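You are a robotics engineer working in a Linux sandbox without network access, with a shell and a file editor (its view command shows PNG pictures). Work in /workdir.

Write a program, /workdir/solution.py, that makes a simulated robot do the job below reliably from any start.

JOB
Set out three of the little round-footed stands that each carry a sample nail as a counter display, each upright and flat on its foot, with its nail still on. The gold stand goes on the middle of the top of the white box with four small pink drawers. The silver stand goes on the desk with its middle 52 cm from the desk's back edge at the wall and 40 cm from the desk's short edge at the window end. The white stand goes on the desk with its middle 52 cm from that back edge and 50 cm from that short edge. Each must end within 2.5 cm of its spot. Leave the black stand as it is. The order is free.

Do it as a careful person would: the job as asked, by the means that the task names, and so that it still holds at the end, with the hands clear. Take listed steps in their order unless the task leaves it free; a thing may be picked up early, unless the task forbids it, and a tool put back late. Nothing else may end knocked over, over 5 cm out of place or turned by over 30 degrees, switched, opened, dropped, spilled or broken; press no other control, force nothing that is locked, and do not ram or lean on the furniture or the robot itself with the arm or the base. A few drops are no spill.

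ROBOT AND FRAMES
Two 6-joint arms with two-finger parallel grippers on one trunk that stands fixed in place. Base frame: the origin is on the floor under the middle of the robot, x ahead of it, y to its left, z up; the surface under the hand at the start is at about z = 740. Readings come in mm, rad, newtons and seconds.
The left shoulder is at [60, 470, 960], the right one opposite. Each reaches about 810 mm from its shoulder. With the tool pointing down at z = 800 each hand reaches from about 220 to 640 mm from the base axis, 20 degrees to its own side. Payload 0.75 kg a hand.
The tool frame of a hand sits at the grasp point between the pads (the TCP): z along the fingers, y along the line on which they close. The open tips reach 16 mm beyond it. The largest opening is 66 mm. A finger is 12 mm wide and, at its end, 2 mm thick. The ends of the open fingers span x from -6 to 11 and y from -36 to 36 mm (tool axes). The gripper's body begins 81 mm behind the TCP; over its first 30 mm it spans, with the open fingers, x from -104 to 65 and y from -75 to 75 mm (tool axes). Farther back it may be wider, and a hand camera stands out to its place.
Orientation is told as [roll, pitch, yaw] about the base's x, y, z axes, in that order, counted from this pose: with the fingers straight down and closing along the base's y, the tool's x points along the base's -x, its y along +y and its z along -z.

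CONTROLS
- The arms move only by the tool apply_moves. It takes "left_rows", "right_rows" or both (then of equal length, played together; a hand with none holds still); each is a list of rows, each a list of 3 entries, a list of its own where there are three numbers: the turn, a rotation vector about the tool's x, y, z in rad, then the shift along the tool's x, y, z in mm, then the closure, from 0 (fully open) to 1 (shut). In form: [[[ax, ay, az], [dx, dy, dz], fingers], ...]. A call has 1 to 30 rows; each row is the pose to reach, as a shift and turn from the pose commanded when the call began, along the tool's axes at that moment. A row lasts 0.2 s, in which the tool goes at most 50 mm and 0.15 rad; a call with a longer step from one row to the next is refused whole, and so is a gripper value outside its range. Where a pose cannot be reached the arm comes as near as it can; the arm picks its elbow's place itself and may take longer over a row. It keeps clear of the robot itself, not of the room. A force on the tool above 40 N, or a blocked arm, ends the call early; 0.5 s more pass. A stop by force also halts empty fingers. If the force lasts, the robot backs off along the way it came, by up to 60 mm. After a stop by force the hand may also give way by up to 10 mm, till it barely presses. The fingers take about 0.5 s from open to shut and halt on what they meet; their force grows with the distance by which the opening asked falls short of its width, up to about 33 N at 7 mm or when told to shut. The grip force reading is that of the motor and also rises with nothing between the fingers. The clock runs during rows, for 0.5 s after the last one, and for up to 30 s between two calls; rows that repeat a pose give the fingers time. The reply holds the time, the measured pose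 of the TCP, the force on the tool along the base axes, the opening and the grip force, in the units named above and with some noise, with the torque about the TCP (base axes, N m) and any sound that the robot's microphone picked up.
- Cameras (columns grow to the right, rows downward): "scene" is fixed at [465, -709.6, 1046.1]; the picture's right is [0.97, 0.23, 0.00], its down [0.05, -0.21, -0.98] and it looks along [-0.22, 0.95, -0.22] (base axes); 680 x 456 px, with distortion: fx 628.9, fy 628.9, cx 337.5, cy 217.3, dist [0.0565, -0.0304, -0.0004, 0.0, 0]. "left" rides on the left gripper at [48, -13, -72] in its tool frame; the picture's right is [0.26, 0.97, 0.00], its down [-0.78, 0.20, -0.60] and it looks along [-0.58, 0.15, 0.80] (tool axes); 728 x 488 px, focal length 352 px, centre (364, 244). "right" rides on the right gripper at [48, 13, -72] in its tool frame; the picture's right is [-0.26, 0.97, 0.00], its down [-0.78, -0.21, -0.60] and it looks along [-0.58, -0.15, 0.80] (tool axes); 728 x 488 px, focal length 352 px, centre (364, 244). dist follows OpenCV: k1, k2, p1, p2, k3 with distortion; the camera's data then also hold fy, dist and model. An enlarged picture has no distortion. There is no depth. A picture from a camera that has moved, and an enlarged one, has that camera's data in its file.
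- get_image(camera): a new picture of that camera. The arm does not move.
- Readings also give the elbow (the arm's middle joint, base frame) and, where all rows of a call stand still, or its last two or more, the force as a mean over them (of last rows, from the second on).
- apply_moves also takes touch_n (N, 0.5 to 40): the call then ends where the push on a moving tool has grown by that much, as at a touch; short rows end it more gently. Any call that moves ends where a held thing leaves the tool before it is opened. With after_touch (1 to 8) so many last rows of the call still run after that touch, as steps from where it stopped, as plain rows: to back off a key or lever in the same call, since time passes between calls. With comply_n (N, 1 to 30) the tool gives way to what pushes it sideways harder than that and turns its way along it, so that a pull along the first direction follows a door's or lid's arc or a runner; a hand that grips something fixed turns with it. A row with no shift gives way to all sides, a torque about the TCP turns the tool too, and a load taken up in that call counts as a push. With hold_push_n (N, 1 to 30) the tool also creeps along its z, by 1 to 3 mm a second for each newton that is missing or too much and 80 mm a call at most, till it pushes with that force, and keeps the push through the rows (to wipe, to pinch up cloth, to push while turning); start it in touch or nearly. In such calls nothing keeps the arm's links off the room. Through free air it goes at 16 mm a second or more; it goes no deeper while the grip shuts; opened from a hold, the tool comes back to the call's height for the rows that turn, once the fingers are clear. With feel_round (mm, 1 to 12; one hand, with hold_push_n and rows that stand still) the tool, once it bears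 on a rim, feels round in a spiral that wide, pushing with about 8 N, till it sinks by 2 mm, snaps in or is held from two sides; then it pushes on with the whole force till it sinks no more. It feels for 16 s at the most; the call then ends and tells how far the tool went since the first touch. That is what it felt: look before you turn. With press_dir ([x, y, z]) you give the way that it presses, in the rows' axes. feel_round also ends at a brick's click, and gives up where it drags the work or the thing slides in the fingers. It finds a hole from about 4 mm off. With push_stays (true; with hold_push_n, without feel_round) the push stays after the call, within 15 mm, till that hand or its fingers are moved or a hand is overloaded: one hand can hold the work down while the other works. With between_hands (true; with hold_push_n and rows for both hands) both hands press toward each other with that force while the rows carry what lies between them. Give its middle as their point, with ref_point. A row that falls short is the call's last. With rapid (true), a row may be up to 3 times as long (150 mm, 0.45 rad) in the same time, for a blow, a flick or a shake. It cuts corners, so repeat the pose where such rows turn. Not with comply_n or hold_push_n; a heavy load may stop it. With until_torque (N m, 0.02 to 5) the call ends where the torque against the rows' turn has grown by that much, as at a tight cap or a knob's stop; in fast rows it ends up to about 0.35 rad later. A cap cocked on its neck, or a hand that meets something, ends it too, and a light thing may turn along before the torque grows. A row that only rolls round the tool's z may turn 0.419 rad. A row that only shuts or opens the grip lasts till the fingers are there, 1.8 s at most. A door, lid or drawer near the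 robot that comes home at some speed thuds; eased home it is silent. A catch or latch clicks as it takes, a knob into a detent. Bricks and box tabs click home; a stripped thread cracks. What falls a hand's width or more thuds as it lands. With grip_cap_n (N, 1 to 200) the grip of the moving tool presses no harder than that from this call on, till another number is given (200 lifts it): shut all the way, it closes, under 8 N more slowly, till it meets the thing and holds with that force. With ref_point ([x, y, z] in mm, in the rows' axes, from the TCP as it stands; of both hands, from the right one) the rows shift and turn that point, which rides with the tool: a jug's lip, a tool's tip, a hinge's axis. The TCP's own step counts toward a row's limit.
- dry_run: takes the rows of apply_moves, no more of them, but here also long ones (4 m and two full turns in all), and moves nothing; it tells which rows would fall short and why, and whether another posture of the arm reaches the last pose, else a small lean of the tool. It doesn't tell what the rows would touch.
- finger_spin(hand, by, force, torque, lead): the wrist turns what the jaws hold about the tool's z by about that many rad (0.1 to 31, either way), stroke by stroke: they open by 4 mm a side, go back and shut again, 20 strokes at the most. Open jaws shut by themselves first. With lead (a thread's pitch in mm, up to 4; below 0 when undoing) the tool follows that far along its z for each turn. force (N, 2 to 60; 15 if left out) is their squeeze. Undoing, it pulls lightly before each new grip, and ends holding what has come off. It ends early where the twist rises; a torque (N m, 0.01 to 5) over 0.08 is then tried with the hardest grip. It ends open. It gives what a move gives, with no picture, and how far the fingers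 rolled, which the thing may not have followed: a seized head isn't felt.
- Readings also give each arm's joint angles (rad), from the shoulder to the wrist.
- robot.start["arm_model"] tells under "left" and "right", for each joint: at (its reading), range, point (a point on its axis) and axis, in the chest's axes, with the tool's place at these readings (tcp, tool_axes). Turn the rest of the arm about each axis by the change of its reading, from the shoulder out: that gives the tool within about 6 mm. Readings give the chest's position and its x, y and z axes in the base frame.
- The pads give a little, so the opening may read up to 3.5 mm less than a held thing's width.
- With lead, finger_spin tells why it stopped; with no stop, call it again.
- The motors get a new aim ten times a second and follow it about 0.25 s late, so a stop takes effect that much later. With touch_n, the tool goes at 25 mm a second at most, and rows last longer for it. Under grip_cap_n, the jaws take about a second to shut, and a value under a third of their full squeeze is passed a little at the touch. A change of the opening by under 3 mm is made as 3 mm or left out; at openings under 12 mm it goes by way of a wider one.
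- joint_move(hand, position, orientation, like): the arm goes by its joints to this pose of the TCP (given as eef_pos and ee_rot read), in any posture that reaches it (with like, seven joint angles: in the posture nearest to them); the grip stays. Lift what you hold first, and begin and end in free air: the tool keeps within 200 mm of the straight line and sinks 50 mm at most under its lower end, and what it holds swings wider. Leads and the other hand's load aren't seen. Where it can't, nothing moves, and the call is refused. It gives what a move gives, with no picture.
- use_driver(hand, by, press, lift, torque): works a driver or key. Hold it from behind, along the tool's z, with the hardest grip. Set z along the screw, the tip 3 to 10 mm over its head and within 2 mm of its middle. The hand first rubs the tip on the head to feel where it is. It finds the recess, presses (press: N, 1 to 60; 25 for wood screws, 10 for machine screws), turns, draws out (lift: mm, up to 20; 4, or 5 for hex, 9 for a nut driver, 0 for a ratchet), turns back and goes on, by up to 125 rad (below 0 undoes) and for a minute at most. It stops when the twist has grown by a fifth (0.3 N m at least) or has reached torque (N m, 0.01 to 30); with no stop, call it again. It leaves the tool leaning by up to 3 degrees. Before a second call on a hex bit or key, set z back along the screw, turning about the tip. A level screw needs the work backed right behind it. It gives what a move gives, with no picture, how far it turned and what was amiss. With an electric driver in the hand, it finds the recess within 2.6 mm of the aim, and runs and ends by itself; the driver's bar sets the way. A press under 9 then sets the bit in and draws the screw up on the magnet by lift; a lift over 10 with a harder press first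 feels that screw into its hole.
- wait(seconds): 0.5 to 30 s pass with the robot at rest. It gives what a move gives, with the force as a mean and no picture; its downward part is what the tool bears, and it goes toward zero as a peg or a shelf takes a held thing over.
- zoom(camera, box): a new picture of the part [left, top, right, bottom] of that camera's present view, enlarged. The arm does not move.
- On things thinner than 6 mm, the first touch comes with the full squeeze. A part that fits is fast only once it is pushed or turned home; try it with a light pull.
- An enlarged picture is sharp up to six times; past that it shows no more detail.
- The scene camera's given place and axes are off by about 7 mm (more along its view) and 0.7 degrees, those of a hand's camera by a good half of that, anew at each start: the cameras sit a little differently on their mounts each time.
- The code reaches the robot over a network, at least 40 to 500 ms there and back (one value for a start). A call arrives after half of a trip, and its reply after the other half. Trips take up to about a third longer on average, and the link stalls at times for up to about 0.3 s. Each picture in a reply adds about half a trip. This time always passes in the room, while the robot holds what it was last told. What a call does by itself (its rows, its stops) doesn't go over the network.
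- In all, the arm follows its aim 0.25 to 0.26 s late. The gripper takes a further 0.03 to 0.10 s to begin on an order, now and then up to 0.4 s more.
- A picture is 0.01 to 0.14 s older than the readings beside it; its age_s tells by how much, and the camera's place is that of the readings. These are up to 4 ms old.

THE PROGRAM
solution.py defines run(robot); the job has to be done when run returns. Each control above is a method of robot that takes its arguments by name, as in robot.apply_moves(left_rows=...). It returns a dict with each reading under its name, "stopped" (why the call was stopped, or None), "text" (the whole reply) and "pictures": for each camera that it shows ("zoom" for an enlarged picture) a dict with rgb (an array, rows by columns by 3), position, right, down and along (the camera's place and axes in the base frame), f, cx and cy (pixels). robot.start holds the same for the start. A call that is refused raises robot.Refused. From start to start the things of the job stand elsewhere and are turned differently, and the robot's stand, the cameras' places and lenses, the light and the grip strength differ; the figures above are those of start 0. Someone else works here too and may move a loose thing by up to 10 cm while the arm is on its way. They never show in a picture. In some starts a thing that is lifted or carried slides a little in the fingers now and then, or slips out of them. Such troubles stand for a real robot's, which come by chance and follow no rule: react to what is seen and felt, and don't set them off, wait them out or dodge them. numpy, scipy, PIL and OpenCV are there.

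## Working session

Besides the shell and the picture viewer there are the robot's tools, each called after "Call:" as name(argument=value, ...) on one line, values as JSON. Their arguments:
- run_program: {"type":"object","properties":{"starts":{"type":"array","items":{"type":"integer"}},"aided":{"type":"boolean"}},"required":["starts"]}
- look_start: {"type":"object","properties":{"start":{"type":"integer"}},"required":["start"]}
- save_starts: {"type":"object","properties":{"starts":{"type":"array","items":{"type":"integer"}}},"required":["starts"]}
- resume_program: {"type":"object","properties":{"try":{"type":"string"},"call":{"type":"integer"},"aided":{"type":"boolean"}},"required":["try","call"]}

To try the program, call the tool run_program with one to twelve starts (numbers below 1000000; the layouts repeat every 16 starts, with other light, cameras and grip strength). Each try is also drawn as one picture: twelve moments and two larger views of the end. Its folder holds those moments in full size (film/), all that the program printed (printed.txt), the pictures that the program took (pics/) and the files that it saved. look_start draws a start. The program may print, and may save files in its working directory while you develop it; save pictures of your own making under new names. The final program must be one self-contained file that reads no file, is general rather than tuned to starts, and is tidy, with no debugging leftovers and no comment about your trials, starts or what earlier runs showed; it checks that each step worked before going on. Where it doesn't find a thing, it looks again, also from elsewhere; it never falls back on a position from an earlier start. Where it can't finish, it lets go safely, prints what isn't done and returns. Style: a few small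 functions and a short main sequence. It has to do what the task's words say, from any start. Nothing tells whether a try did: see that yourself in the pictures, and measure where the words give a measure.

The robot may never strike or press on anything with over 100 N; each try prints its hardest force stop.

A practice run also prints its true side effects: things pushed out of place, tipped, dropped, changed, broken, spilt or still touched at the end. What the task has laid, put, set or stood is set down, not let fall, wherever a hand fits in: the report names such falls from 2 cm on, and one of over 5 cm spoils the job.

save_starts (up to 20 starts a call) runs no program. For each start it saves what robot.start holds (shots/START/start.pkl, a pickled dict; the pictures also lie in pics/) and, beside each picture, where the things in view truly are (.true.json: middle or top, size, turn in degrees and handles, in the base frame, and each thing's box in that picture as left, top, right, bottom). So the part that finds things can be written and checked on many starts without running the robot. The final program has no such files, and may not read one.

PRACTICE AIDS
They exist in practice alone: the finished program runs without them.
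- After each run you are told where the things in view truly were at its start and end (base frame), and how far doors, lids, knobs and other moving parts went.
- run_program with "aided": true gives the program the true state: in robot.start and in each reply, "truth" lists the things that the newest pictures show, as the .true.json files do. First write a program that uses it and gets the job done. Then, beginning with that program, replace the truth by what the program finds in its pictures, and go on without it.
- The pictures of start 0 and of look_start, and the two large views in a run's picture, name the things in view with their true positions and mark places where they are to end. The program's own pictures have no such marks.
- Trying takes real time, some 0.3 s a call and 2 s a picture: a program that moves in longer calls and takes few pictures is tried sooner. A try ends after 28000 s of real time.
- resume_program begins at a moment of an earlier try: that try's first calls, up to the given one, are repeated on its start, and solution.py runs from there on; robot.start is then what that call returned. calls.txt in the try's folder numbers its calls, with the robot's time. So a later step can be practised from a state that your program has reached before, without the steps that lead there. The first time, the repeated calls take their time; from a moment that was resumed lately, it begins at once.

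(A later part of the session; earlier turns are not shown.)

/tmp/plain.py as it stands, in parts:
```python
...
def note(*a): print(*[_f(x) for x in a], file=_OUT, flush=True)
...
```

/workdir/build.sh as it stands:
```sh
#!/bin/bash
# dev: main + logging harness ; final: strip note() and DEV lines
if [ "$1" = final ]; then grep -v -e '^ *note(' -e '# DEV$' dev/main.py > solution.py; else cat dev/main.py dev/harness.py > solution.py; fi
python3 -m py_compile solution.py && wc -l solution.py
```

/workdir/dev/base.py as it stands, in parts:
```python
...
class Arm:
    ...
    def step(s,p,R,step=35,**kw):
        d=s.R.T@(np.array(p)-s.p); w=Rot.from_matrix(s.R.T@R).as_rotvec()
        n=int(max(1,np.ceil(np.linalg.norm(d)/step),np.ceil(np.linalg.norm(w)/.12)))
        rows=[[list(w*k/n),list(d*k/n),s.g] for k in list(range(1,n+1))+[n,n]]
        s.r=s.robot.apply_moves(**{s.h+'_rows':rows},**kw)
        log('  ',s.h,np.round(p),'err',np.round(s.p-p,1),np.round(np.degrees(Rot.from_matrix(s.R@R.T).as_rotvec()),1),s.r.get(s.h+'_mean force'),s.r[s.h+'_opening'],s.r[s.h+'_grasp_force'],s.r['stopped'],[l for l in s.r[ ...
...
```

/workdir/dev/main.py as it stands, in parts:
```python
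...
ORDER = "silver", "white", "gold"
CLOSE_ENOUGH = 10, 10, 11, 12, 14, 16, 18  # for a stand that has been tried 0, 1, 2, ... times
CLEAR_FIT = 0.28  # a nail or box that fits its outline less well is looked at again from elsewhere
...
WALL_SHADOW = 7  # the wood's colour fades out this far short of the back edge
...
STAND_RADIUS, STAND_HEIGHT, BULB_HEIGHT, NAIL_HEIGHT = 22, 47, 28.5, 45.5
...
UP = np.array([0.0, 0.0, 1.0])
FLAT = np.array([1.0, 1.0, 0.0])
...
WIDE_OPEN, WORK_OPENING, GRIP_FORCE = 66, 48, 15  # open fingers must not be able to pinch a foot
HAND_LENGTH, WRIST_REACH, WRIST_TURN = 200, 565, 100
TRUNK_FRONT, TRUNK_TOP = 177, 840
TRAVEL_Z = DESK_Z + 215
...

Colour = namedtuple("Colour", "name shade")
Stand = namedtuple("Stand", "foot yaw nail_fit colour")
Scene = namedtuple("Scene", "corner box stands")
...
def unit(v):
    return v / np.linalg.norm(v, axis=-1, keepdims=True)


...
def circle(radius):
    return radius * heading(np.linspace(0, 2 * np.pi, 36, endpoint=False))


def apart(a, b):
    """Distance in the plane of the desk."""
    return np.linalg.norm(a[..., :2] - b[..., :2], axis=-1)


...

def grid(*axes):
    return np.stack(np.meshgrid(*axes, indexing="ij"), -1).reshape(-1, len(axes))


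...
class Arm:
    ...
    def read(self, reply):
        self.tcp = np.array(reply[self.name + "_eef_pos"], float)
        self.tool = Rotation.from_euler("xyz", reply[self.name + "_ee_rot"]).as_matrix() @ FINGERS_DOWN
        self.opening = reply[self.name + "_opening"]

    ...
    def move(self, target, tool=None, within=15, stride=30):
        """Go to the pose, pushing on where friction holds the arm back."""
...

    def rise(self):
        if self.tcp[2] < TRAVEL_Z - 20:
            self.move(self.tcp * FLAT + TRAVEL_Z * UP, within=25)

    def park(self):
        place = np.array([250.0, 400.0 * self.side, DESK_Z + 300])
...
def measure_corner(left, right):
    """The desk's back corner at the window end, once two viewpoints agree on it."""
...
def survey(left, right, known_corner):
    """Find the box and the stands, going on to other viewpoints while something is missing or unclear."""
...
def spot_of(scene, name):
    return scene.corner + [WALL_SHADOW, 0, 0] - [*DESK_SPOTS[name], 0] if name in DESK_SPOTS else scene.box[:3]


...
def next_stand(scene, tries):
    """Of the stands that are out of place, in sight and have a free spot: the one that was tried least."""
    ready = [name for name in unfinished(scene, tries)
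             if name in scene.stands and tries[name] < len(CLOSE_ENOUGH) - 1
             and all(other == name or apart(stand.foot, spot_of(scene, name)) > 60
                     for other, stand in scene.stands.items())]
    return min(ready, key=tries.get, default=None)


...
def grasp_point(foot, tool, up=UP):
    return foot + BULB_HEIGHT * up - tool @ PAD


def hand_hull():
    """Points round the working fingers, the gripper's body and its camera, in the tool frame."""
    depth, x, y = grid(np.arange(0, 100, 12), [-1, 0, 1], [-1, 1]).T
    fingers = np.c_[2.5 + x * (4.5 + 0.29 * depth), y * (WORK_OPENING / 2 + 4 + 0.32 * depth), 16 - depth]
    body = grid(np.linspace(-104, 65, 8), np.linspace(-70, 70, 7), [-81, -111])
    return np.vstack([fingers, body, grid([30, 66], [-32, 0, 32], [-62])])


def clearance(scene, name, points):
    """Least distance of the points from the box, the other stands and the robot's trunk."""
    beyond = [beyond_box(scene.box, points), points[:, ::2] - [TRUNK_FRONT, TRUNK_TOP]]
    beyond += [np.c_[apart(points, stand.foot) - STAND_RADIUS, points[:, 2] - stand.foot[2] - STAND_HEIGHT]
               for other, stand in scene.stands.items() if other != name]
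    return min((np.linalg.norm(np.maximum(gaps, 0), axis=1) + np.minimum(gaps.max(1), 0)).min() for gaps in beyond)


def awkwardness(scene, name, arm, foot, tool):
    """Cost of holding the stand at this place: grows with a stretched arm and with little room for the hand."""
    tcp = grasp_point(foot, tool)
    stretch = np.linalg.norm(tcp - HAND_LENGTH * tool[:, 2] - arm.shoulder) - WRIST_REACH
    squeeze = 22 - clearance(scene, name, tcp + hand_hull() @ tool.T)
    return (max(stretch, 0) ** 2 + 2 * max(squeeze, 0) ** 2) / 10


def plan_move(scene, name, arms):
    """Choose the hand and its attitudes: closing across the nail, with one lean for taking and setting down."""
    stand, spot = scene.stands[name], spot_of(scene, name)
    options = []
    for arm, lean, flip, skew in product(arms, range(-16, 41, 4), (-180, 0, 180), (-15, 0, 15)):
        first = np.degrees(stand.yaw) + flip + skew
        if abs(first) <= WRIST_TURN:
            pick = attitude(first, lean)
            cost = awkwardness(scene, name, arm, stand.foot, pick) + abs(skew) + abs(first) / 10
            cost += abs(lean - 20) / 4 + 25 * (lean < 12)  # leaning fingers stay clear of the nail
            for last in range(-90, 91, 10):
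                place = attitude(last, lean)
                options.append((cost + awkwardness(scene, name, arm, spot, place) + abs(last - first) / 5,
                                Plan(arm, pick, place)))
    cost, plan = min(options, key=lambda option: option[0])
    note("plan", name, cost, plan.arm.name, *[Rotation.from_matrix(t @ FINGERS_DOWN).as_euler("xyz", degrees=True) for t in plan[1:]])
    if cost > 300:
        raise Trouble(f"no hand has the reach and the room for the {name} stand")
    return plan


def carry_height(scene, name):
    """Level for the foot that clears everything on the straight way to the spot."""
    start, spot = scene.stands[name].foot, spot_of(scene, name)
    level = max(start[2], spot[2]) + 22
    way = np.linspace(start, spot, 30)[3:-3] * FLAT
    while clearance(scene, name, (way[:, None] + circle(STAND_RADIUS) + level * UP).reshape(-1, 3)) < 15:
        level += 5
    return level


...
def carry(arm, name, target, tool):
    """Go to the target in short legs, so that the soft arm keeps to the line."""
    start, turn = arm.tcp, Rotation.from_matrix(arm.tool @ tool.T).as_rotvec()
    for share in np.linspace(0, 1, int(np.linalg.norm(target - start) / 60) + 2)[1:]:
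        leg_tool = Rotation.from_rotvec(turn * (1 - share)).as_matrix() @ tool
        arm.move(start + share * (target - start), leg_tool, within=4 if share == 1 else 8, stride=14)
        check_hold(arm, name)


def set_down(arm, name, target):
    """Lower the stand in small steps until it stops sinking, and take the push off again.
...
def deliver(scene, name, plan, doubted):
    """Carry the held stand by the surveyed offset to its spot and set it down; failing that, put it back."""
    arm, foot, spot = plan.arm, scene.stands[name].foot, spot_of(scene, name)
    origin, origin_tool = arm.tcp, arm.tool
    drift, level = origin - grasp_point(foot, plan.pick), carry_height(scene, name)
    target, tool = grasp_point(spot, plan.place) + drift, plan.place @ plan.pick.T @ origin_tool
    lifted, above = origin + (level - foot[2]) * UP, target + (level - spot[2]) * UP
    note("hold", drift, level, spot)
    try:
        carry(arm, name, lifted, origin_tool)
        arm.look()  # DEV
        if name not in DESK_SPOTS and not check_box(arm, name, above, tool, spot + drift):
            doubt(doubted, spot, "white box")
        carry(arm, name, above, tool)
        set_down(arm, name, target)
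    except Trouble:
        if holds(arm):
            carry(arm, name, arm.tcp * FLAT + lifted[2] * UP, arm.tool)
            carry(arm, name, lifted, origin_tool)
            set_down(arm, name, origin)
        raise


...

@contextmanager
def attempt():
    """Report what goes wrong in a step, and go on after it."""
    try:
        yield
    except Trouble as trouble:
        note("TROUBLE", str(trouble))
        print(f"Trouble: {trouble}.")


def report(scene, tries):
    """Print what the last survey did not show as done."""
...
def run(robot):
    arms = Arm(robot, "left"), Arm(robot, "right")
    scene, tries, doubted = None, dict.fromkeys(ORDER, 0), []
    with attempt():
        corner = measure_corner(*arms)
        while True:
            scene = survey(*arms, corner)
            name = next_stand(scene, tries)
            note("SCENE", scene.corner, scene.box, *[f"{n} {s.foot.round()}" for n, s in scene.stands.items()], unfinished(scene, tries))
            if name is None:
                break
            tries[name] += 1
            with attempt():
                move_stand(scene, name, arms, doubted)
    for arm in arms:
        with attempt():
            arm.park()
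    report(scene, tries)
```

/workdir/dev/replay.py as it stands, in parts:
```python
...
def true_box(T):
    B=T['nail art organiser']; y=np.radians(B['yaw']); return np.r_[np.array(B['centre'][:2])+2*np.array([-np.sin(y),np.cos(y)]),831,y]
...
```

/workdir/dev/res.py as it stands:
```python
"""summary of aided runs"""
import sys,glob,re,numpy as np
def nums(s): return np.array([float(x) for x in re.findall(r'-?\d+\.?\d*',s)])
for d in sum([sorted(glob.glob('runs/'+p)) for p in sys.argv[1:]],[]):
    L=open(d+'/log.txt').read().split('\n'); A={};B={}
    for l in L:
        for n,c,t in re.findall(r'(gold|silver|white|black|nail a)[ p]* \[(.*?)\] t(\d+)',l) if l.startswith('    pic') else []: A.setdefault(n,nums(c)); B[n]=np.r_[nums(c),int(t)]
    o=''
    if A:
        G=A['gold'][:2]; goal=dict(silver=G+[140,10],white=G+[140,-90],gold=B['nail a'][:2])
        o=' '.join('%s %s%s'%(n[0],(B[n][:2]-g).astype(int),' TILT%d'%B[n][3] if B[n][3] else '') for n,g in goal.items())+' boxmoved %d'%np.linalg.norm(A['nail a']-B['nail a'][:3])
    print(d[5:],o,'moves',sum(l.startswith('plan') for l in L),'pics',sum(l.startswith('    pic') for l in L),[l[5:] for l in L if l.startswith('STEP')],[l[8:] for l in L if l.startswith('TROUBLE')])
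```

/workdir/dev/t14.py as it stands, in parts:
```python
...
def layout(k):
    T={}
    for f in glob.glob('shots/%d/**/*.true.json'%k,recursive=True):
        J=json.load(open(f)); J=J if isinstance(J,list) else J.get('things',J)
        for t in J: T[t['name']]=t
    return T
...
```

```bash
cd /workdir && cp dev/main.py dev/main_016.py && python3 - <<'E'
import re
p='/workdir/dev/main.py'; s=open(p).read()
def rep(a,b):
    global s
    assert s.count(a)==1,(a,s.count(a)); s=s.replace(a,b)
rep("CLOSE_ENOUGH = 10, 10, 11, 12, 14, 16, 18","CLOSE_ENOUGH = 10, 13, 14, 15, 16, 17, 18")
rep("HAND_LENGTH, WRIST_REACH, WRIST_TURN = 200, 565, 100","HAND_LENGTH, WRIST_REACH, WRIST_TURN = 200, 555, 100")
rep('''def grid(*axes):''','''def between(first, last, share):
    """Tool axes part of the way from the first to the last."""
    return Rotation.from_rotvec(share * Rotation.from_matrix(last @ first.T).as_rotvec()).as_matrix() @ first


def grid(*axes):''')
rep('''    def rise(self):
        if self.tcp[2] < TRAVEL_Z - 20:
            self.move(self.tcp * FLAT + TRAVEL_Z * UP, within=25)
''','''    def rise(self):
        """Go up to the travelling height, drawing in a little so as not to stretch the arm."""
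        if self.tcp[2] < TRAVEL_Z - 20:
            self.move((self.tcp + 30 * unit(self.shoulder - self.tcp)) * FLAT + TRAVEL_Z * UP, within=25)
''')
rep("range(-16, 41, 4)","range(-16, 49, 4)")
rep('''def carry_height(scene, name):
    """Level for the foot that clears everything on the straight way to the spot."""
    start, spot = scene.stands[name].foot, spot_of(scene, name)
    level = max(start[2], spot[2]) + 22
    way = np.linspace(start, spot, 30)[3:-3] * FLAT
    while clearance(scene, name, (way[:, None] + circle(STAND_RADIUS) + level * UP).reshape(-1, 3)) < 15:
        level += 5
    return level
''','''def carry_height(scene, name, plan):
    """Level for the foot at which stand and hand clear everything on the straight way to the spot."""
    start, spot = scene.stands[name].foot, spot_of(scene, name)
    level, swept = max(start[2], spot[2]) + 22, []
    for share in np.linspace(0.1, 0.9, 24):
        foot, tool = (start + share * (spot - start)) * FLAT, between(plan.pick, plan.place, share)
        swept += [foot + circle(STAND_RADIUS), grasp_point(foot, tool) + hand_hull() @ tool.T]
    while clearance(scene, name, np.vstack(swept) + level * UP) < 14:
        level += 5
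    return level
''')
rep('''    start, turn = arm.tcp, Rotation.from_matrix(arm.tool @ tool.T).as_rotvec()
    for share in np.linspace(0, 1, int(np.linalg.norm(target - start) / 60) + 2)[1:]:
        leg_tool = Rotation.from_rotvec(turn * (1 - share)).as_matrix() @ tool
        arm.move(start + share * (target - start), leg_tool, within=4 if share == 1 else 8, stride=14)
''','''    start, first = arm.tcp, arm.tool
    for share in np.linspace(0, 1, int(np.linalg.norm(target - start) / 60) + 2)[1:]:
        arm.move(start + share * (target - start), between(first, tool, share), 4 if share == 1 else 8, stride=14)
''')
rep("carry_height(scene, name)\n","carry_height(scene, name, plan)\n")
rep('''            carry(arm, name, arm.tcp * FLAT + lifted[2] * UP, arm.tool)
            carry(arm, name, lifted, origin_tool)
            set_down(arm, name, origin)
''','''            with attempt():
                carry(arm, name, arm.tcp * FLAT + lifted[2] * UP, arm.tool)
                carry(arm, name, lifted, origin_tool)
            set_down(arm, name, origin)
''')
att='''@contextmanager
def attempt():
    """Report what goes wrong in a step, and go on after it."""
    try:
        yield
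    except Trouble as trouble:
        note("TROUBLE", str(trouble))
        print(f"Trouble: {trouble}.")


'''
rep(att,'')
rep('''Colour = namedtuple(''',att+'''def with_retry(step, *arguments):
    with attempt():
        return step(*arguments)
    return step(*arguments)


Colour = namedtuple(''')
rep("corner = measure_corner(*arms)","corner = with_retry(measure_corner, *arms)")
rep("scene = survey(*arms, corner)","scene = with_retry(survey, *arms, corner)")
open(p,'w').write(s)
E
cat > dev/t24.py <<'E'
"""nominal plans of all three, with carry levels"""
from t14 import *
def one(k):
    T=layout(k); box=true_box(T); G=np.array(T['gold practice stand']['centre'])*FLAT+740*UP; o=''
    S={n:Stand(G+o,0.03,1,0) for n,o in dict(gold=[0,0,0],silver=[0,-100,0],white=[20,-210,0],black=[20,-320,0]).items()}
    sc=Scene(G+[660-WALL_SHADOW,410,0],box,S); out=[]; M.note=lambda *a: out.append(a)
    for name in ORDER+('silver',):
        spot=spot_of(sc,name); p=plan_move(sc,name,arms)
        a=out[-1]; P=[(grasp_point(f,t),t) for f,t in((S[name].foot,p.pick),(spot,p.place))]
        o+='|%s c%2d l%2d y%3d>%3d w%d cl%2d h%2d'%(a[3][0],a[2],round(-a[4][1]),round(a[4][2]),round(a[5][2]),max(np.linalg.norm(c-200*t[:,2]-p.arm.shoulder) for c,t in P),min(clearance(sc,name,c+hand_hull()@t.T) for c,t in P),carry_height(sc,name,p)-spot[2])
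        S[name]=Stand(spot+[15*(name=='silver'),0,0],np.radians(a[5][2]-a[4][2]),1,0)
    return '%2d'%k+o
if __name__=='__main__': print(*Pool(2).map(one,range(16)),sep='\n')
E
OMP_NUM_THREADS=1 timeout 550 python3 dev/t24.py
```

```text
 0|r c13 l28 y  2> 60 w539 cl21 h22|r c 0 l20 y  2>  0 w511 cl40 h22|l c 8 l20 y  2>  0 w527 cl15 h22|r c25 l24 y 58> 60 w561 cl16 h22
 1|r c15 l36 y  2> 60 w553 cl27 h22|r c 0 l20 y  2>  0 w548 cl40 h22|l c 8 l20 y  2>  0 w481 cl15 h22|r c66 l36 y 43> 40 w562 cl10 h22
 2|l c 1 l20 y  2>  0 w508 cl20 h22|r c 1 l24 y  2>  0 w552 cl28 h22|l c 8 l20 y  2>  0 w415 cl15 h22|l c 0 l20 y -2>  0 w486 cl38 h22
 3|l c13 l20 y  2> 40 w562 cl20 h22|r c 0 l20 y  2>  0 w517 cl36 h22|l c 8 l20 y  2>  0 w461 cl15 h22|r c 8 l28 y 38> 40 w557 cl20 h22
 4|l c22 l40 y  2> 20 w542 cl13 h27|r c 8 l44 y  2> 10 w557 cl24 h22|l c 8 l20 y  2>  0 w463 cl15 h22|l c38 l48 y 18> 20 w542 cl11 h22
 5|l c10 l20 y  2> 40 w521 cl19 h22|r c 1 l24 y  2>  0 w552 cl28 h22|l c 8 l20 y  2>  0 w415 cl15 h22|l c 5 l20 y 38> 40 w528 cl19 h22
 6|r c13 l32 y  2> 40 w559 cl20 h22|r c 0 l20 y  2>  0 w547 cl40 h22|l c 8 l20 y  2>  0 w549 cl15 h22|r c23 l36 y 38> 30 w559 cl14 h22
 7|r c19 l48 y  2> 60 w558 cl27 h22|r c 3 l32 y  2>  0 w556 cl32 h22|l c 8 l20 y  2>  0 w505 cl15 h22|r c123 l48 y 43> 30 w564 cl 3 h22
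 8|l c 1 l20 y  2>  0 w508 cl20 h22|r c 1 l24 y  2>  0 w552 cl28 h22|l c 8 l20 y  2>  0 w415 cl15 h22|l c 0 l20 y -2>  0 w486 cl33 h22
 9|r c15 l36 y  2> 60 w553 cl31 h22|r c 0 l20 y  2>  0 w548 cl40 h22|l c 8 l20 y  2>  0 w481 cl15 h22|r c63 l36 y 43> 30 w562 cl10 h22
10|r c19 l48 y  2> 60 w558 cl23 h22|r c 3 l32 y  2>  0 w556 cl32 h22|l c 8 l20 y  2>  0 w505 cl15 h22|r c128 l48 y 43> 30 w564 cl 3 h22
11|l c25 l20 y  2> 40 w562 cl14 h22|r c 0 l20 y  2>  0 w517 cl36 h22|l c 8 l20 y  2>  0 w461 cl15 h22|r c13 l32 y 38> 40 w546 cl17 h22
12|r c12 l24 y  2> 60 w552 cl22 h22|r c 0 l20 y  2>  0 w511 cl40 h22|l c 8 l20 y  2>  0 w527 cl15 h22|r c25 l24 y 58> 60 w561 cl16 h22
13|l c23 l20 y  2> 20 w556 cl12 h22|r c 0 l20 y  2>  0 w517 cl36 h22|l c 8 l20 y  2>  0 w461 cl15 h22|l c17 l40 y 18> 30 w550 cl16 h22
14|r c13 l32 y  2> 40 w559 cl20 h22|r c 0 l20 y  2>  0 w547 cl40 h22|l c 8 l20 y  2>  0 w549 cl15 h22|r c23 l36 y 38> 30 w559 cl14 h22
15|r c12 l36 y  2> 20 w560 cl19 h22|r c 0 l20 y  2>  0 w547 cl40 h22|l c 8 l20 y  2>  0 w549 cl15 h22|r c 8 l44 y 18> 20 w554 cl20 h22
```

```bash
cd /workdir && python3 - <<'E'
p='/workdir/dev/main.py'; s=open(p).read()
def rep(a,b):
    global s
    assert s.count(a)==1,(a,s.count(a)); s=s.replace(a,b)
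rep("200, 555, 100","200, 560, 100")
rep("+ 2 * max(squeeze, 0) ** 2) / 10","+ 3 * max(squeeze, 0) ** 2) / 10")
rep("    if cost > 300:\n","    if cost > (400 if apart(stand.foot, spot) > CLOSE_ENOUGH[-1] else 40):  # a touch-up is not worth a risk\n")
rep('''    """Of the stands that are out of place, in sight and have a free spot: the one that was tried least."""''',
    '''    """The stands that are out of place, in sight and have a free spot take turns, two tries at a time."""''')
rep("key=tries.get, default=None","key=lambda name: tries[name] // 2, default=None")
open(p,'w').write(s)
E
sed -i "s/ORDER+('silver',)/('silver',)+ORDER+('silver',)/; s/ h%2d'/ h%d'/; s/y%3d>%3d/y%2d>%2d/" dev/t24.py; OMP_NUM_THREADS=1 timeout 550 python3 dev/t24.py; ./build.sh
```

```text
903 solution.pymultiprocessing.pool.RemoteTraceback: 
"""
Traceback (most recent call last):
  File "/workdir/dev/t24.py", line 8, in one
    spot=spot_of(sc,name); p=plan_move(sc,name,arms)
                             ~~~~~~~~~^^^^^^^^^^^^^^
  File "/workdir/dev/main.py", line 705, in plan_move
    raise Trouble(f"no hand has the reach and the room for the {name} stand")
main.Trouble: no hand has the reach and the room for the silver stand
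"""

The above exception was the direct cause of the following exception:

Traceback (most recent call last):
  File "/workdir/dev/t24.py", line 13, in <module>
    if __name__=='__main__': print(*Pool(2).map(one,range(16)),sep='\n')
                                    ~~~~~~~~~~~^^^^^^^^^^^^^^^
main.Trouble: no hand has the reach and the room for the silver stand
```

```bash
cd /workdir && python3 - <<'E'
p='/workdir/dev/t24.py'; s=open(p).read()
s=s.replace("        spot=spot_of(sc,name); p=plan_move(sc,name,arms)\n","        spot=spot_of(sc,name)\n        try: p=plan_move(sc,name,arms)\n        except Trouble: o+='|skip'; continue\n")
open(p,'w').write(s)
E
OMP_NUM_THREADS=1 timeout 550 python3 dev/t24.py
```

```text
 0|r c13 l28 y 2>60 w539 cl21 h22|r c 8 l28 y58>60 w549 cl21 h22|r c 0 l20 y 2> 0 w511 cl40 h22|l c11 l20 y 2> 0 w527 cl15 h22|skip
 1|r c13 l32 y 2>50 w563 cl22 h22|r c11 l36 y48>60 w561 cl23 h22|r c 0 l20 y 2> 0 w548 cl40 h22|l c11 l20 y 2> 0 w481 cl15 h22|skip
 2|l c 1 l20 y 2> 0 w508 cl20 h22|l c 0 l20 y-2> 0 w486 cl43 h22|r c 0 l20 y 2> 0 w559 cl36 h22|l c12 l20 y 2> 0 w415 cl15 h22|l c 0 l20 y 2> 0 w489 cl36 h22
 3|l c 9 l20 y 2>40 w562 cl20 h22|r c 6 l28 y38>40 w557 cl22 h22|r c 0 l20 y 2> 0 w517 cl36 h22|l c12 l20 y 2> 0 w461 cl15 h22|skip
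 4|l c25 l32 y 2>30 w567 cl16 h22|skip|r c 7 l44 y 2>10 w557 cl24 h22|l c11 l20 y 2> 0 w463 cl15 h22|skip
 5|l c11 l20 y 2>40 w521 cl19 h22|l c 6 l20 y38>40 w528 cl19 h22|r c 0 l20 y 2> 0 w559 cl36 h22|l c12 l20 y 2> 0 w415 cl15 h22|l c34 l-8 y 2> 0 w556 cl19 h22
 6|r c10 l32 y 2>30 w563 cl20 h22|r c15 l36 y28>60 w563 cl20 h22|r c 0 l20 y 2> 0 w547 cl40 h22|l c11 l20 y 2> 0 w549 cl15 h22|r c21 l36 y32>30 w561 cl15 h22
 7|r c18 l48 y 2>60 w558 cl27 h22|r c18 l48 y58>60 w567 cl27 h22|r c 3 l32 y 2> 0 w556 cl32 h22|l c11 l20 y 2> 0 w505 cl15 h22|skip
 8|l c 1 l20 y 2> 0 w508 cl20 h22|l c 0 l20 y-2> 0 w486 cl33 h22|r c 0 l20 y 2> 0 w559 cl36 h22|l c12 l20 y 2> 0 w415 cl15 h22|l c 0 l20 y 2> 0 w489 cl35 h22
 9|r c13 l32 y 2>50 w563 cl22 h22|r c11 l36 y48>60 w561 cl23 h22|r c 0 l20 y 2> 0 w548 cl40 h22|l c11 l20 y 2> 0 w481 cl15 h22|skip
10|r c18 l48 y 2>60 w558 cl23 h22|r c18 l48 y58>60 w567 cl23 h22|r c 3 l32 y 2> 0 w556 cl32 h22|l c11 l20 y 2> 0 w505 cl15 h22|skip
11|r c25 l20 y 2>50 w571 cl19 h22|r c 7 l28 y48>50 w554 cl25 h22|r c 0 l20 y 2> 0 w517 cl36 h22|l c12 l20 y 2> 0 w461 cl15 h22|skip
12|r c12 l24 y 2>60 w552 cl22 h22|r c 8 l28 y58>60 w549 cl23 h22|r c 0 l20 y 2> 0 w511 cl40 h22|l c11 l20 y 2> 0 w527 cl15 h22|skip
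13|l c24 l20 y 2>40 w562 cl14 h22|r c 7 l32 y38>40 w546 cl20 h22|r c 0 l20 y 2> 0 w517 cl36 h22|l c12 l20 y 2> 0 w461 cl15 h22|l c39 l40 y17>30 w550 cl16 h22
14|r c11 l32 y 2>40 w559 cl20 h22|r c17 l36 y38>60 w559 cl17 h22|r c 0 l20 y 2> 0 w547 cl40 h22|l c11 l20 y 2> 0 w549 cl15 h22|r c30 l40 y22>30 w559 cl14 h22
15|r c 9 l36 y 2>20 w560 cl19 h22|r c16 l40 y18>60 w563 cl27 h22|r c 0 l20 y 2> 0 w547 cl40 h22|l c11 l20 y 2> 0 w549 cl15 h22|r c31 l36 y27>20 w564 cl17 h22
```

Call:
run_program(starts=[215,202,212], aided=true)

```text
start 215: the program ran to its end; ended at 308 s after 259 calls; force stops 0; side effects: none; picture: runs/017_start215/film.png
truly, at the start (base frame, mm): gold practice stand middle [390.0, 40.0, 761.0], turned -90.0 degrees; nail art organiser middle [479.0, 198.0, 785.0], turned -129.0 degrees; silver practice stand middle [390.0, -60.0, 761.0], turned -90.0 degrees; white practice stand middle [410.0, -170.0, 761.0], turned -90.0 degrees; natural practice nail middle [390.0, 40.0, 782.0], turned -90.0 degrees; tape drawer middle [451.0, 168.0, 800.0], slid to 0.0 (shut 0.0, open 75.0); rough-edged practice nail middle [410.0, -170.0, 782.0], turned -90.0 degrees; used practice nail middle [410.0, -280.0, 782.0], turned -90.0 degrees; natural practice nail middle [390.0, -60.0, 782.0], turned -90.0 degrees; spare drawer middle [451.0, 168.0, 757.0], slid to 0.0 (shut 0.0, open 75.0); black practice stand middle [410.0, -280.0, 761.0], turned -90.0 degrees; tools drawer middle [502.0, 232.0, 757.0], slid to 0.0 (shut 0.0, open 75.0); case catch middle [499.0, 333.0, 842.0], turned to 0.0 degrees (shut 0.0, open 90.0); pad dish middle [552.0, -200.0, 748.0], turned -90.0 degrees; cotton pad middle [552.0, -200.0, 745.0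], its own corners [[518.0, -181.0, 745.0], [527.0, -230.0, 745.0], [586.0, -220.0, 745.0], [577.0, -170.0, 745.0]], 100% lying open; dispenser lid middle [664.0, -170.0, 838.0], turned to 0.0 degrees (shut 0.0, open 125.0)
truly, at the end (base frame, mm): gold practice stand middle [481.0, 195.0, 852.0], turned -92.0 degrees; nail art organiser middle [479.0, 198.0, 785.0], turned -129.0 degrees; silver practice stand middle [523.0, 58.0, 761.0], turned -54.0 degrees; manicure desk top [655.0, -500.0, 740.0], turned -90.0 degrees; white practice stand middle [533.0, -46.0, 761.0], turned -88.0 degrees; case catch middle [499.0, 333.0, 842.0], turned to 0.0 degrees (shut 0.0, open 90.0); used practice nail middle [410.0, -280.0, 782.0], turned -90.0 degrees; natural practice nail middle [481.0, 195.0, 873.0], turned -92.0 degrees; black practice stand middle [410.0, -280.0, 761.0], turned -90.0 degrees; tips drawer middle [502.0, 232.0, 800.0], slid to 0.0 (shut 0.0, open 75.0); tape drawer middle [451.0, 168.0, 800.0], slid to 0.0 (shut 0.0, open 75.0); case lid middle [588.0, 375.0, 832.0], turned to -0.0 degrees (shut 0.0, open 100.0); tools drawer middle [502.0, 232.0, 757.0], slid to 0.0 (shut 0.0, open 75.0); spare drawer middle [451.0, 168.0, 757.0], slid to 0.0 (shut 0.0, open 75.0); travel case middle [584.0, 375.0, 788.0], turned -90.0 degrees; cotton pad middle [550.0, -320.0, 741.0], its own corners [[513.0, -307.0, 741.0], [530.0, -354.0, 741.0], [587.0, -333.0, 741.0], [570.0, -286.0, 741.0]], 100% lying open
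truly, parts that move: tape drawer slides from 0 (shut) to 75 (open) mm: 0 at the start, 0 to 0 on the way, 0 at the end; spare drawer slides from 0 (shut) to 75 (open) mm: 0 at the start, 0 to 0 on the way, 0 at the end; tools drawer slides from 0 (shut) to 75 (open) mm: 0 at the start, 0 to 0 on the way, 0 at the end; case catch turns from 0 (shut) to 90 (open) degrees: 0 at the start, 0 to 0 on the way, 0 at the end; dispenser lid turns from 0 (shut) to 125 (open) degrees: 0 at the start, 0 to 0 on the way, 0 at the end; sixty second key slides from 0 (shut) to 2 (open) mm: -0 at the start, -0 to -0 on the way, -0 at the end; thirty second key slides from 0 (shut) to 2 (open) mm: -0 at the start, -0 to -0 on the way, -0 at the end; tips drawer slides from 0 (shut) to 75 (open) mm: 0 at the start, 0 to 0 on the way, 0 at the end
Trouble: the silver stand is not where it was.
Trouble: no hand has the reach and the room for the silver stand.

start 202: the program ran to its end; ended at 292 s after 226 calls; force stops 0; side effects: none; picture: runs/017_start202/film.png
truly, at the start (base frame, mm): gold practice stand middle [390.0, 40.0, 761.0], turned -90.0 degrees; nail art organiser middle [502.0, 181.0, 785.0], turned -86.0 degrees; silver practice stand middle [390.0, -60.0, 761.0], turned -90.0 degrees; white practice stand middle [410.0, -170.0, 761.0], turned -90.0 degrees; used practice nail middle [410.0, -280.0, 782.0], turned -90.0 degrees; rough-edged practice nail middle [410.0, -170.0, 782.0], turned -90.0 degrees; tips drawer middle [496.0, 222.0, 800.0], slid to 0.0 (shut 0.0, open 75.0); black practice stand middle [410.0, -280.0, 761.0], turned -90.0 degrees; tape drawer middle [502.0, 140.0, 800.0], slid to 0.0 (shut 0.0, open 75.0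); case catch middle [499.0, 333.0, 842.0], turned to 0.0 degrees (shut 0.0, open 90.0); natural practice nail middle [390.0, 40.0, 782.0], turned -90.0 degrees; natural practice nail middle [390.0, -60.0, 782.0], turned -90.0 degrees; pad dish middle [552.0, -200.0, 748.0], turned -90.0 degrees; cotton pad middle [552.0, -200.0, 745.0], its own corners [[518.0, -181.0, 745.0], [527.0, -230.0, 745.0], [586.0, -220.0, 745.0], [577.0, -170.0, 745.0]], 100% lying open; tools drawer middle [496.0, 222.0, 757.0], slid to 0.0 (shut 0.0, open 75.0); spare drawer middle [502.0, 140.0, 757.0], slid to 0.0 (shut 0.0, open 75.0)
truly, at the end (base frame, mm): gold practice stand middle [501.0, 181.0, 852.0], turned -87.0 degrees; nail art organiser middle [502.0, 181.0, 785.0], turned -86.0 degrees; silver practice stand middle [515.0, 50.0, 761.0], turned -33.0 degrees; manicure desk top [655.0, -500.0, 740.0], turned -90.0 degrees; white practice stand middle [523.0, -51.0, 761.0], turned -79.0 degrees; case catch middle [499.0, 333.0, 842.0], turned to 0.0 degrees (shut 0.0, open 90.0); used practice nail middle [410.0, -280.0, 782.0], turned -90.0 degrees; black practice stand middle [410.0, -280.0, 761.0], turned -90.0 degrees; natural practice nail middle [501.0, 181.0, 873.0], turned -87.0 degrees; tips drawer middle [496.0, 222.0, 800.0], slid to 0.0 (shut 0.0, open 75.0); case lid middle [588.0, 375.0, 832.0], turned to -0.0 degrees (shut 0.0, open 100.0); tools drawer middle [496.0, 222.0, 757.0], slid to 0.0 (shut 0.0, open 75.0); travel case middle [584.0, 375.0, 788.0], turned -90.0 degrees; tape drawer middle [502.0, 139.0, 800.0], slid to 0.0 (shut 0.0, open 75.0); cotton pad middle [550.0, -320.0, 741.0], its own corners [[513.0, -307.0, 741.0], [530.0, -354.0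, 741.0], [587.0, -333.0, 741.0], [570.0, -286.0, 741.0]], 100% lying open
truly, parts that move: tips drawer slides from 0 (shut) to 75 (open) mm: 0 at the start, 0 to 0 on the way, 0 at the end; tape drawer slides from 0 (shut) to 75 (open) mm: 0 at the start, 0 to 0 on the way, 0 at the end; case catch turns from 0 (shut) to 90 (open) degrees: 0 at the start, 0 to 0 on the way, 0 at the end; tools drawer slides from 0 (shut) to 75 (open) mm: 0 at the start, 0 to 0 on the way, 0 at the end; spare drawer slides from 0 (shut) to 75 (open) mm: 0 at the start, 0 to 0 on the way, 0 at the end; case lid turns from 0 (shut) to 100 (open) degrees: -0 at the start, -0 to -0 on the way, -0 at the end; sixty second key slides from 0 (shut) to 2 (open) mm: -0 at the start, -0 to -0 on the way, -0 at the end; thirty second key slides from 0 (shut) to 2 (open) mm: -0 at the start, -0 to -0 on the way, -0 at the end
Trouble: the right arm was stopped: stopped in row 5 (right hand): the held thing left the tool; the commanded pose is now the measured one.

start 212: the program ran to its end; ended at 212 s after 165 calls; force stops 0; side effects: none; picture: runs/017_start212/film.png
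truly, at the start (base frame, mm): gold practice stand middle [390.0, 90.0, 761.0], turned -90.0 degrees; nail art organiser middle [503.0, 239.0, 785.0], turned 80.0 degrees; silver practice stand middle [390.0, -10.0, 761.0], turned -90.0 degrees; manicure desk top [655.0, -450.0, 740.0], turned -90.0 degrees; white practice stand middle [410.0, -120.0, 761.0], turned -90.0 degrees; natural practice nail middle [390.0, -10.0, 782.0], turned -90.0 degrees; rough-edged practice nail middle [410.0, -120.0, 782.0], turned -90.0 degrees; natural practice nail middle [390.0, 90.0, 782.0], turned -90.0 degrees; used practice nail middle [410.0, -230.0, 782.0], turned -90.0 degrees; tips drawer middle [499.0, 198.0, 800.0], slid to 0.0 (shut 0.0, open 75.0); black practice stand middle [410.0, -230.0, 761.0], turned -90.0 degrees; tape drawer middle [513.0, 279.0, 800.0], slid to 0.0 (shut 0.0, open 75.0); case catch middle [499.0, 383.0, 842.0], turned to 0.0 degrees (shut 0.0, open 90.0); tools drawer middle [499.0, 198.0, 757.0], slid to 0.0 (shut 0.0, open 75.0); spare drawer middle [513.0, 279.0, 757.0], slid to 0.0 (shut 0.0, open 75.0); pad dish middle [552.0, -150.0, 748.0], turned -90.0 degrees
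truly, at the end (base frame, mm): gold practice stand middle [502.0, 241.0, 852.0], turned -90.0 degrees; nail art organiser middle [503.0, 239.0, 785.0], turned 80.0 degrees; silver practice stand middle [525.0, 97.0, 761.0], turned -64.0 degrees; manicure desk top [655.0, -450.0, 740.0], turned -90.0 degrees; white practice stand middle [524.0, 2.0, 761.0], turned -80.0 degrees; case catch middle [499.0, 383.0, 842.0], turned to 0.0 degrees (shut 0.0, open 90.0); natural practice nail middle [502.0, 241.0, 873.0], turned -90.0 degrees; used practice nail middle [410.0, -230.0, 782.0], turned -90.0 degrees; tape drawer middle [513.0, 279.0, 800.0], slid to 0.0 (shut 0.0, open 75.0); black practice stand middle [410.0, -230.0, 761.0], turned -90.0 degrees; tips drawer middle [499.0, 198.0, 800.0], slid to 0.0 (shut 0.0, open 75.0); case lid middle [588.0, 425.0, 832.0], turned to -0.0 degrees (shut 0.0, open 100.0); spare drawer middle [513.0, 279.0, 757.0], slid to 0.0 (shut 0.0, open 75.0); tools drawer middle [499.0, 198.0, 757.0], slid to 0.0 (shut 0.0, open 75.0); travel case middle [583.0, 425.0, 788.0], turned -90.0 degrees
truly, parts that move: tips drawer slides from 0 (shut) to 75 (open) mm: 0 at the start, 0 to 0 on the way, 0 at the end; tape drawer slides from 0 (shut) to 75 (open) mm: 0 at the start, 0 to 0 on the way, 0 at the end; case catch turns from 0 (shut) to 90 (open) degrees: 0 at the start, 0 to 0 on the way, 0 at the end; tools drawer slides from 0 (shut) to 75 (open) mm: 0 at the start, 0 to 0 on the way, 0 at the end; spare drawer slides from 0 (shut) to 75 (open) mm: 0 at the start, 0 to 0 on the way, 0 at the end; dispenser lid turns from 0 (shut) to 125 (open) degrees: 0 at the start, 0 to 0 on the way, 0 at the end; sixty second key slides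 from 0 (shut) to 2 (open) mm: -0 at the start, -0 to -0 on the way, -0 at the end; thirty second key slides from 0 (shut) to 2 (open) mm: -0 at the start, -0 to -0 on the way, -0 at the end
```

```bash
cd /workdir && python3 dev/res.py '017*'; grep -n -e '^plan' -e TROUBLE -e '^hold' -e '^touch' -e SCENE -e '^servo' runs/017_start215/log.txt | cut -c1-190 | head -40
```

```text
017_start202 s [-15   0] w [-7 -1] g [-1  0] boxmoved 0 moves 4 pics 74 ['1.44 1.10 [507.9 179.1 832.9]'] ['the right arm was stopped: stopped in row 5 (right hand): the held thing left the tool; the commanded pose is now the measured one']
017_start212 s [-5 -3] w [-6  2] g [-1  2] boxmoved 0 moves 3 pics 50 ['2.40 1.27 [503.5 234.8 833.2]'] []
017_start215 s [-7  8] w [3 4] g [ 2 -3] boxmoved 0 moves 6 pics 90 ['2.33 1.22 [482.6 190.7 832.1]'] ['the silver stand is not where it was', 'no hand has the reach and the room for the silver stand']
34:SCENE [1045.2  446.6  740.0] [483.6 193.8 831.0   0.9] black [ 415. -287.  740.] white [ 414. -176.  740.] silver [394. -65. 740.] gold [393.  36. 740.] ['silver', 'white', 'gold']
35:plan silver 18.5 right [  0.0 -48.0   5.1] [  0.0 -48.0  60.0]
41:servo 100.0 [414.1 -69.8 738.2] [0.92 0.63] 0.21 silver -0.31 miss [-30.9  -6.7 116.3]
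46:TROUBLE the silver stand is not where it was
71:SCENE [1046.1  446.8  740.0] [484.0 194.3 831.0   0.9] black [ 415. -287.  740.] white [ 415. -176.  740.] gold [394.  36. 740.] silver [395. -65. 740.] ['silver', 'white', 'gold']
72:plan silver 18.6 right [ -0.0 -48.0   4.3] [  0.0 -48.0  60.0]
78:servo 100.0 [416.5 -59.1 744.2] [ 1.89 -3.71] 0.30 silver -0.01 miss [-40.6   2.7 112.6]
82:servo 45.0 [403.5 -60.3 746.8] [-2.23 -1.13] 0.37 silver -0.03 miss [-1.3  0.7 32.2]
85:servo 12.0 [402.9 -59.3 747.4] [-2.69 -0.32] 0.36 silver 0.05 miss [-1.5  2.2  9.5]
88:servo 0.00 [402.2 -58.8 747.6] [-3.13 -1.61] 0.37 silver 0.13 miss [ 0.67 -0.71  0.18]
91:hold [7.5 7.5 7.1] 762.0 [533.1  46.8 740.0]
115:touch [  2.5   0.8 -10.0]
147:SCENE [1045.4  446.5  740.0] [483.7 193.7 831.0   0.9] black [ 414. -287.  740.] white [ 414. -176.  740.] silver [551.  42. 740.] gold [393.  36. 740.] ['silver', 'white', 'gold']
148:plan white 3.02 right [ -0.0 -24.0   8.0] [ -0.0 -24.0  10.0]
155:servo 100.0 [ 415.7 -179.2  739.5] [-0.15  1.52] 0.59 white 0.23 miss [-22.1  -2.2  98.9]
159:servo 45.0 [ 415.9 -176.6  739.8] [0.60 1.53] 0.62 white 0.30 miss [-9.8  3.4 45.2]
163:servo 12.0 [ 415.8 -175.1  740.4] [-0.15  1.41] 0.56 white 0.26 miss [-1.7  1.0 11.3]
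167:servo 0.00 [ 415.9 -174.6  740.8] [-0.11  1.57] 0.53 white 0.26 miss [ 0.73  0.41 -0.76]
170:hold [3.66 2.63 0.53] 762.0 [532.4 -53.5 740.0]
186:touch [ 1.58  2.34 -0.90]
234:SCENE [1045.6  447.5  740.0] [484.1 194.6 831.0   0.9] black [ 414. -285.  740.] white [537. -49. 740.] gold [393.  37. 740.] silver [551.  43. 740.] ['silver', 'gold']
235:plan gold 11.7 left [  0.0 -20.0   1.2] [  0.0 -20.0   0.0]
240:servo 100.0 [396.4  35.0 739.5] [-2.01 -0.01] 0.58 gold -0.14 miss [-20.5  -3.4  99.5]
244:servo 45.0 [393.7  34.5 740.2] [-2.15  0.37] 0.65 gold -0.18 miss [-6.8 -0.0 43.6]
247:servo 12.0 [391.4  33.7 740.9] [-1.91  0.39] 0.61 gold -0.64 miss [-0.3 -0.9  9.9]
250:servo 0.00 [391.2  33.6 740.9] [-2.00  0.06] 0.66 gold -0.99 miss [ 0.46 -0.37  0.39]
253:hold [-1.54 -3.94  1.12] 853.0 [484.1 194.6 831.0]
274:touch [ 1.46 -0.70 -0.50]
322:SCENE [1047.0  447.3  740.0] [484.4 194.9 831.0   0.9] black [ 415. -286.  740.] silver [551.  43. 740.] white [537. -50. 740.] gold [486. 193. 831.] ['silver']
323:plan silver 131.8 right [ -0.0 -48.0  46.4] [  0.0 -48.0  30.0]
324:TROUBLE no hand has the reach and the room for the silver stand
369:SCENE [1046.0  446.9  740.0] [483.9 194.5 831.0   0.9] black [ 415. -286.  740.] white [537. -50. 740.] silver [551.  43. 740.] gold [485. 193. 831.] ['silver']
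370:plan silver 173.2 right [  0.0 -48.0  48.1] [  0.0 -48.0  30.0]
376:servo 100.0 [531.9  50.6 736.3] [ 3.10 -0.49] 0.38 silver 0.14 miss [-12.8  15.5  96.1]
380:servo 45.0 [546.3  46.8 730.9] [3.01 2.36] 0.36 silver 0.09 miss [-10.8 -11.4  54.6]
384:servo 12.0 [547.2  48.3 733.1] [0.55 0.80] 0.38 silver 0.27 miss [-3.3  1.2  9.9]
388:servo 0.00 [546.2  48.0 734.8] [ 1.04 -0.28] 0.39 silver 0.21 miss [ 0.29  0.39 -1.36]
391:hold [-3.3  6.7 -5.9] 777.0 [533.0  46.9 740.0]
410:touch [0.92 3.24 3.40]
459:SCENE [1045.2  446.5  740.0] [483.5 194.1 831.0   0.9] black [ 415. -287.  740.] white [537. -51. 740.] gold [485. 192. 831.] silver [527.  54. 740.] []
```

```bash
cd /workdir && grep -n -e '^plan' -e TROUBLE -e '^hold' -e '^touch' -e SCENE -e '^servo' runs/017_start202/log.txt | cut -c1-190 | head -40; n=$(grep -n TROUBLE runs/017_start202/log.txt | head -1 | cut -d: -f1); sed -n $((n-16)),$((n))p runs/017_start202/log.txt | cut -c1-250
```

```text
53:SCENE [1044.4  452.6  740.0] [505.5 185.1 831.0   1.7] black [ 418. -277.  740.] white [ 417. -168.  740.] silver [396. -57. 740.] gold [395.  43. 740.] ['silver', 'white', 'gold']
54:plan silver 18.7 right [ -0.0 -48.0   3.6] [  0.0 -48.0  60.0]
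60:servo 100.0 [369.1 -61.9 733.1] [ 1.44 -1.58] 0.29 silver -0.25 miss [ 3.7 -4.5 86.0]
64:servo 45.0 [372.6 -63.8 731.5] [ 4.2 -4.1] 0.33 silver -0.16 miss [-10.3  -3.3  48.6]
67:servo 12.0 [380.1 -63.2 732.1] [ 3.1 -5.3] 0.34 silver -0.10 miss [-8.5 -0.9 16.6]
70:servo 0.00 [380.0 -62.8 733.0] [ 4.1 -3.7] 0.29 silver -0.23 miss [-0.94  0.58  0.11]
73:hold [-12.9  -7.2  -7.9] 762.0 [531.4  52.6 740.0]
88:touch [ 6.1  5.5 11.5]
136:SCENE [1044.5  453.9  740.0] [505.6 186.0 831.0   1.7] black [ 418. -275.  740.] white [ 416. -166.  740.] silver [520.  56. 740.] gold [395.  44. 740.] ['white', 'gold']
137:plan white 3.36 right [  0.0 -28.0   6.4] [ -0.0 -28.0  10.0]
143:servo 100.0 [ 401.7 -161.3  735.9] [-1.2 -5.6] 0.57 white 0.22 miss [-4.3  2.8 96.0]
147:servo 45.0 [ 401.2 -165.6  737.2] [-0.5 -5.3] 0.55 white 0.09 miss [-8.7 -5.4 42.2]
151:servo 12.0 [ 401.0 -167.2  738.9] [ 0.4 -5.2] 0.53 white 0.23 miss [-4.1 -1.4 10.0]
155:servo 0.00 [ 399.4 -167.4  741.6] [-0.0 -4.1] 0.40 white 0.10 miss [ 1.15  0.69 -3.54]
162:servo 0.00 [ 399.3 -167.5  741.9] [-0.50 -3.91] 0.40 white 0.05 miss [0.47 0.34 0.15]
165:hold [-14.6  -2.5   4.2] 762.0 [531.5 -46.1 740.0]
174:TROUBLE the right arm was stopped: stopped in row 5 (right hand): the held thing left the tool; the commanded pose is now the measured one
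216:SCENE [1044.1  453.0  740.0] [505.1 185.0 831.0   1.7] black [ 417. -276.  740.] white [ 446. -140.  740.] silver [520.  55. 740.] gold [395.  44. 740.] ['white', 'gold']
217:plan white 3.75 right [  0.0 -24.0  12.5] [  0.0 -24.0  20.0]
223:servo 100.0 [ 435.2 -134.3  740.3] [-2.0 -5.3] 0.56 white 0.18 miss [-11.1   3.8  95.8]
227:servo 45.0 [ 437.4 -137.8  737.2] [-2.6 -4.1] 0.42 white 0.01 miss [-8.5 -4.2 46.6]
231:servo 12.0 [ 438.8 -140.8  736.7] [ 0.61 -2.37] 0.35 white 0.11 miss [-4.2 -1.4 13.1]
235:servo 0.00 [ 434.8 -139.7  742.1] [-0.7 -5.2] 0.49 white 0.18 miss [ 1.4  1.3 -7.7]
242:servo 0.00 [ 435.2 -140.1  742.8] [-3.3 -4.3] 0.41 white 0.21 miss [ 0.73  0.33 -0.60]
245:hold [-12.3  -3.4   2.9] 762.0 [531.1 -47.0 740.0]
259:touch [2.08 1.46 0.80]
308:SCENE [1044.0  452.6  740.0] [505.6 184.6 831.0   1.7] black [ 417. -277.  740.] white [528. -47. 740.] silver [520.  55. 740.] gold [395.  43. 740.] ['gold']
309:plan gold 11.3 left [  0.0 -20.0   0.0] [  0.0 -20.0   0.0]
314:servo 100.0 [400.5  41.4 741.0] [-3.03 -2.76] 0.62 gold -0.27 miss [-24.1  -5.6  97.0]
318:servo 45.0 [397.3  41.1 740.4] [-2.82 -3.01] 0.64 gold -0.28 miss [-6.0 -0.5 44.6]
321:servo 12.0 [395.7  39.9 741.8] [-2.91 -2.84] 0.67 gold -0.59 miss [-1.1 -1.2  9.8]
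325:servo 0.00 [394.8  40.0 742.1] [-2.94 -3.06] 0.72 gold -0.88 miss [ 1.66  0.14 -1.03]
328:hold [ 2.3 -5.4  1.9] 853.0 [505.6 184.6 831.0]
354:touch [ 3.8 -1.2 -4.2]
401:SCENE [1044.5  452.4  740.0] [505.9 184.3 831.0   1.7] gold [506. 185. 831.] black [ 417. -277.  740.] white [529. -46. 740.] silver [520.  54. 740.] []
      mv 84 r 113.8 [-7.0  3.0 -3.4] -> [ 396.5 -173.1  770.9] [4.9, -28.5, 4.3] F [ 3.1  4.4 -8.0] 48.4 0.00 
      mv 85 r 115.0 [-5.4  3.1 -1.5] -> [ 398.4 -170.5  773.4] [5.6, -28.8, 3.5] F [-0.4  1.9 -5.7] 48.4 0.00 
      mv 86 r 116.0 [-2.32  0.60 -0.51] -> [ 400.2 -170.1  775.6] [5.9, -28.8, 3.8] F [-0.4  1.6 -7.5] 48.4 0.10 
    pic 87 get_image gold p [390.0, 40.0, 761.0] t0 y-90.0 nail a [502.0, 181.0, 785.0] t0 y-86.0 silver [515.0, 50.0, 761.0] t0 y-33.0 white  [410.0, -170.0, 761.0] t0 y-90.0 black  [410.0, -280.0, 761.0] t0 y-90.0
servo 0.00 [ 399.3 -167.5  741.9] [-0.50 -3.91] 0.40 white 0.05 miss [0.47 0.34 0.15]
      mv 88 r 119.0 [0.00 0.00 0.00] -> [ 402.0 -168.6  777.3] [6.4, -29.3, 3.2] F [ 1.10 -1.10 -1.40] 14.3 14.9 
      mv 89 r 120.1 [0.00 0.00 0.00] -> [ 402.1 -168.5  777.6] [6.4, -29.3, 3.2] F [ 0.60 -0.60 -2.30] 14.3 14.7 
hold [-14.6  -2.5   4.2] 762.0 [531.5 -46.1 740.0]
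      mv 90 r 121.3 [-10.8   2.1 -19.1] -> [ 399.2 -168.2  796.6] [6.3, -28.6, 3.5] F [ 1.3  2.0 -9.9] 14.3 14.9 
      mv 91 r 122.3 [-3.96 -0.34 -1.30] -> [ 403.7 -167.8  801.4] [6.5, -29.8, 3.3] F [ 5.9  6.1 -9.4] 14.3 14.6 
    pic 92 get_image gold p [390.0, 40.0, 761.0] t0 y-90.0 nail a [502.0, 181.0, 785.0] t0 y-86.0 silver [515.0, 50.0, 761.0] t0 y-33.0 white  [412.0, -168.0, 786.0] t1 y-90.0 black  [410.0, -280.0, 761.0] t0 y-90.0
      mv 93 r 124.6 [-34.6  35.0  24.6] -> [ 443.7 -126.0  816.4] [7.8, -30.8, 3.9] F [-2.80 -2.80 -1.70] 0.00 24.1 stopped in row 5 (right hand): the held thing left the tool; the commanded pose is now the measured one stopped in row 5 (right hand):
      mv 94 r 125.8 [0.00 0.00 0.00] -> [ 443.6 -126.0  816.4] [7.7, -30.8, 4.1] F [ 0.70  0.70 -0.50] 47.7 0.10 
      mv 95 r 126.9 [0.00 0.00 0.00] -> [ 443.6 -126.0  816.4] [7.7, -30.8, 4.1] F [0.20 1.30 0.60] 47.7 0.10 
      mv 96 r 129.3 [-30.7   6.9 -51.1] -> [ 441.0 -128.4  862.2] [6.5, -29.6, 4.9] F [-1.1 -0.8 -9.0] 47.7 0.00 
    pic 97 get_image gold p [390.0, 40.0, 761.0] t0 y-90.0 nail a [502.0, 181.0, 785.0] t0 y-86.0 silver [515.0, 50.0, 761.0] t0 y-33.0 white  [440.0, -144.0, 761.0] t0 y-84.0 black  [410.0, -280.0, 761.0] t0 y-90.0
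TROUBLE the right arm was stopped: stopped in row 5 (right hand): the held thing left the tool; the commanded pose is now the measured one
```

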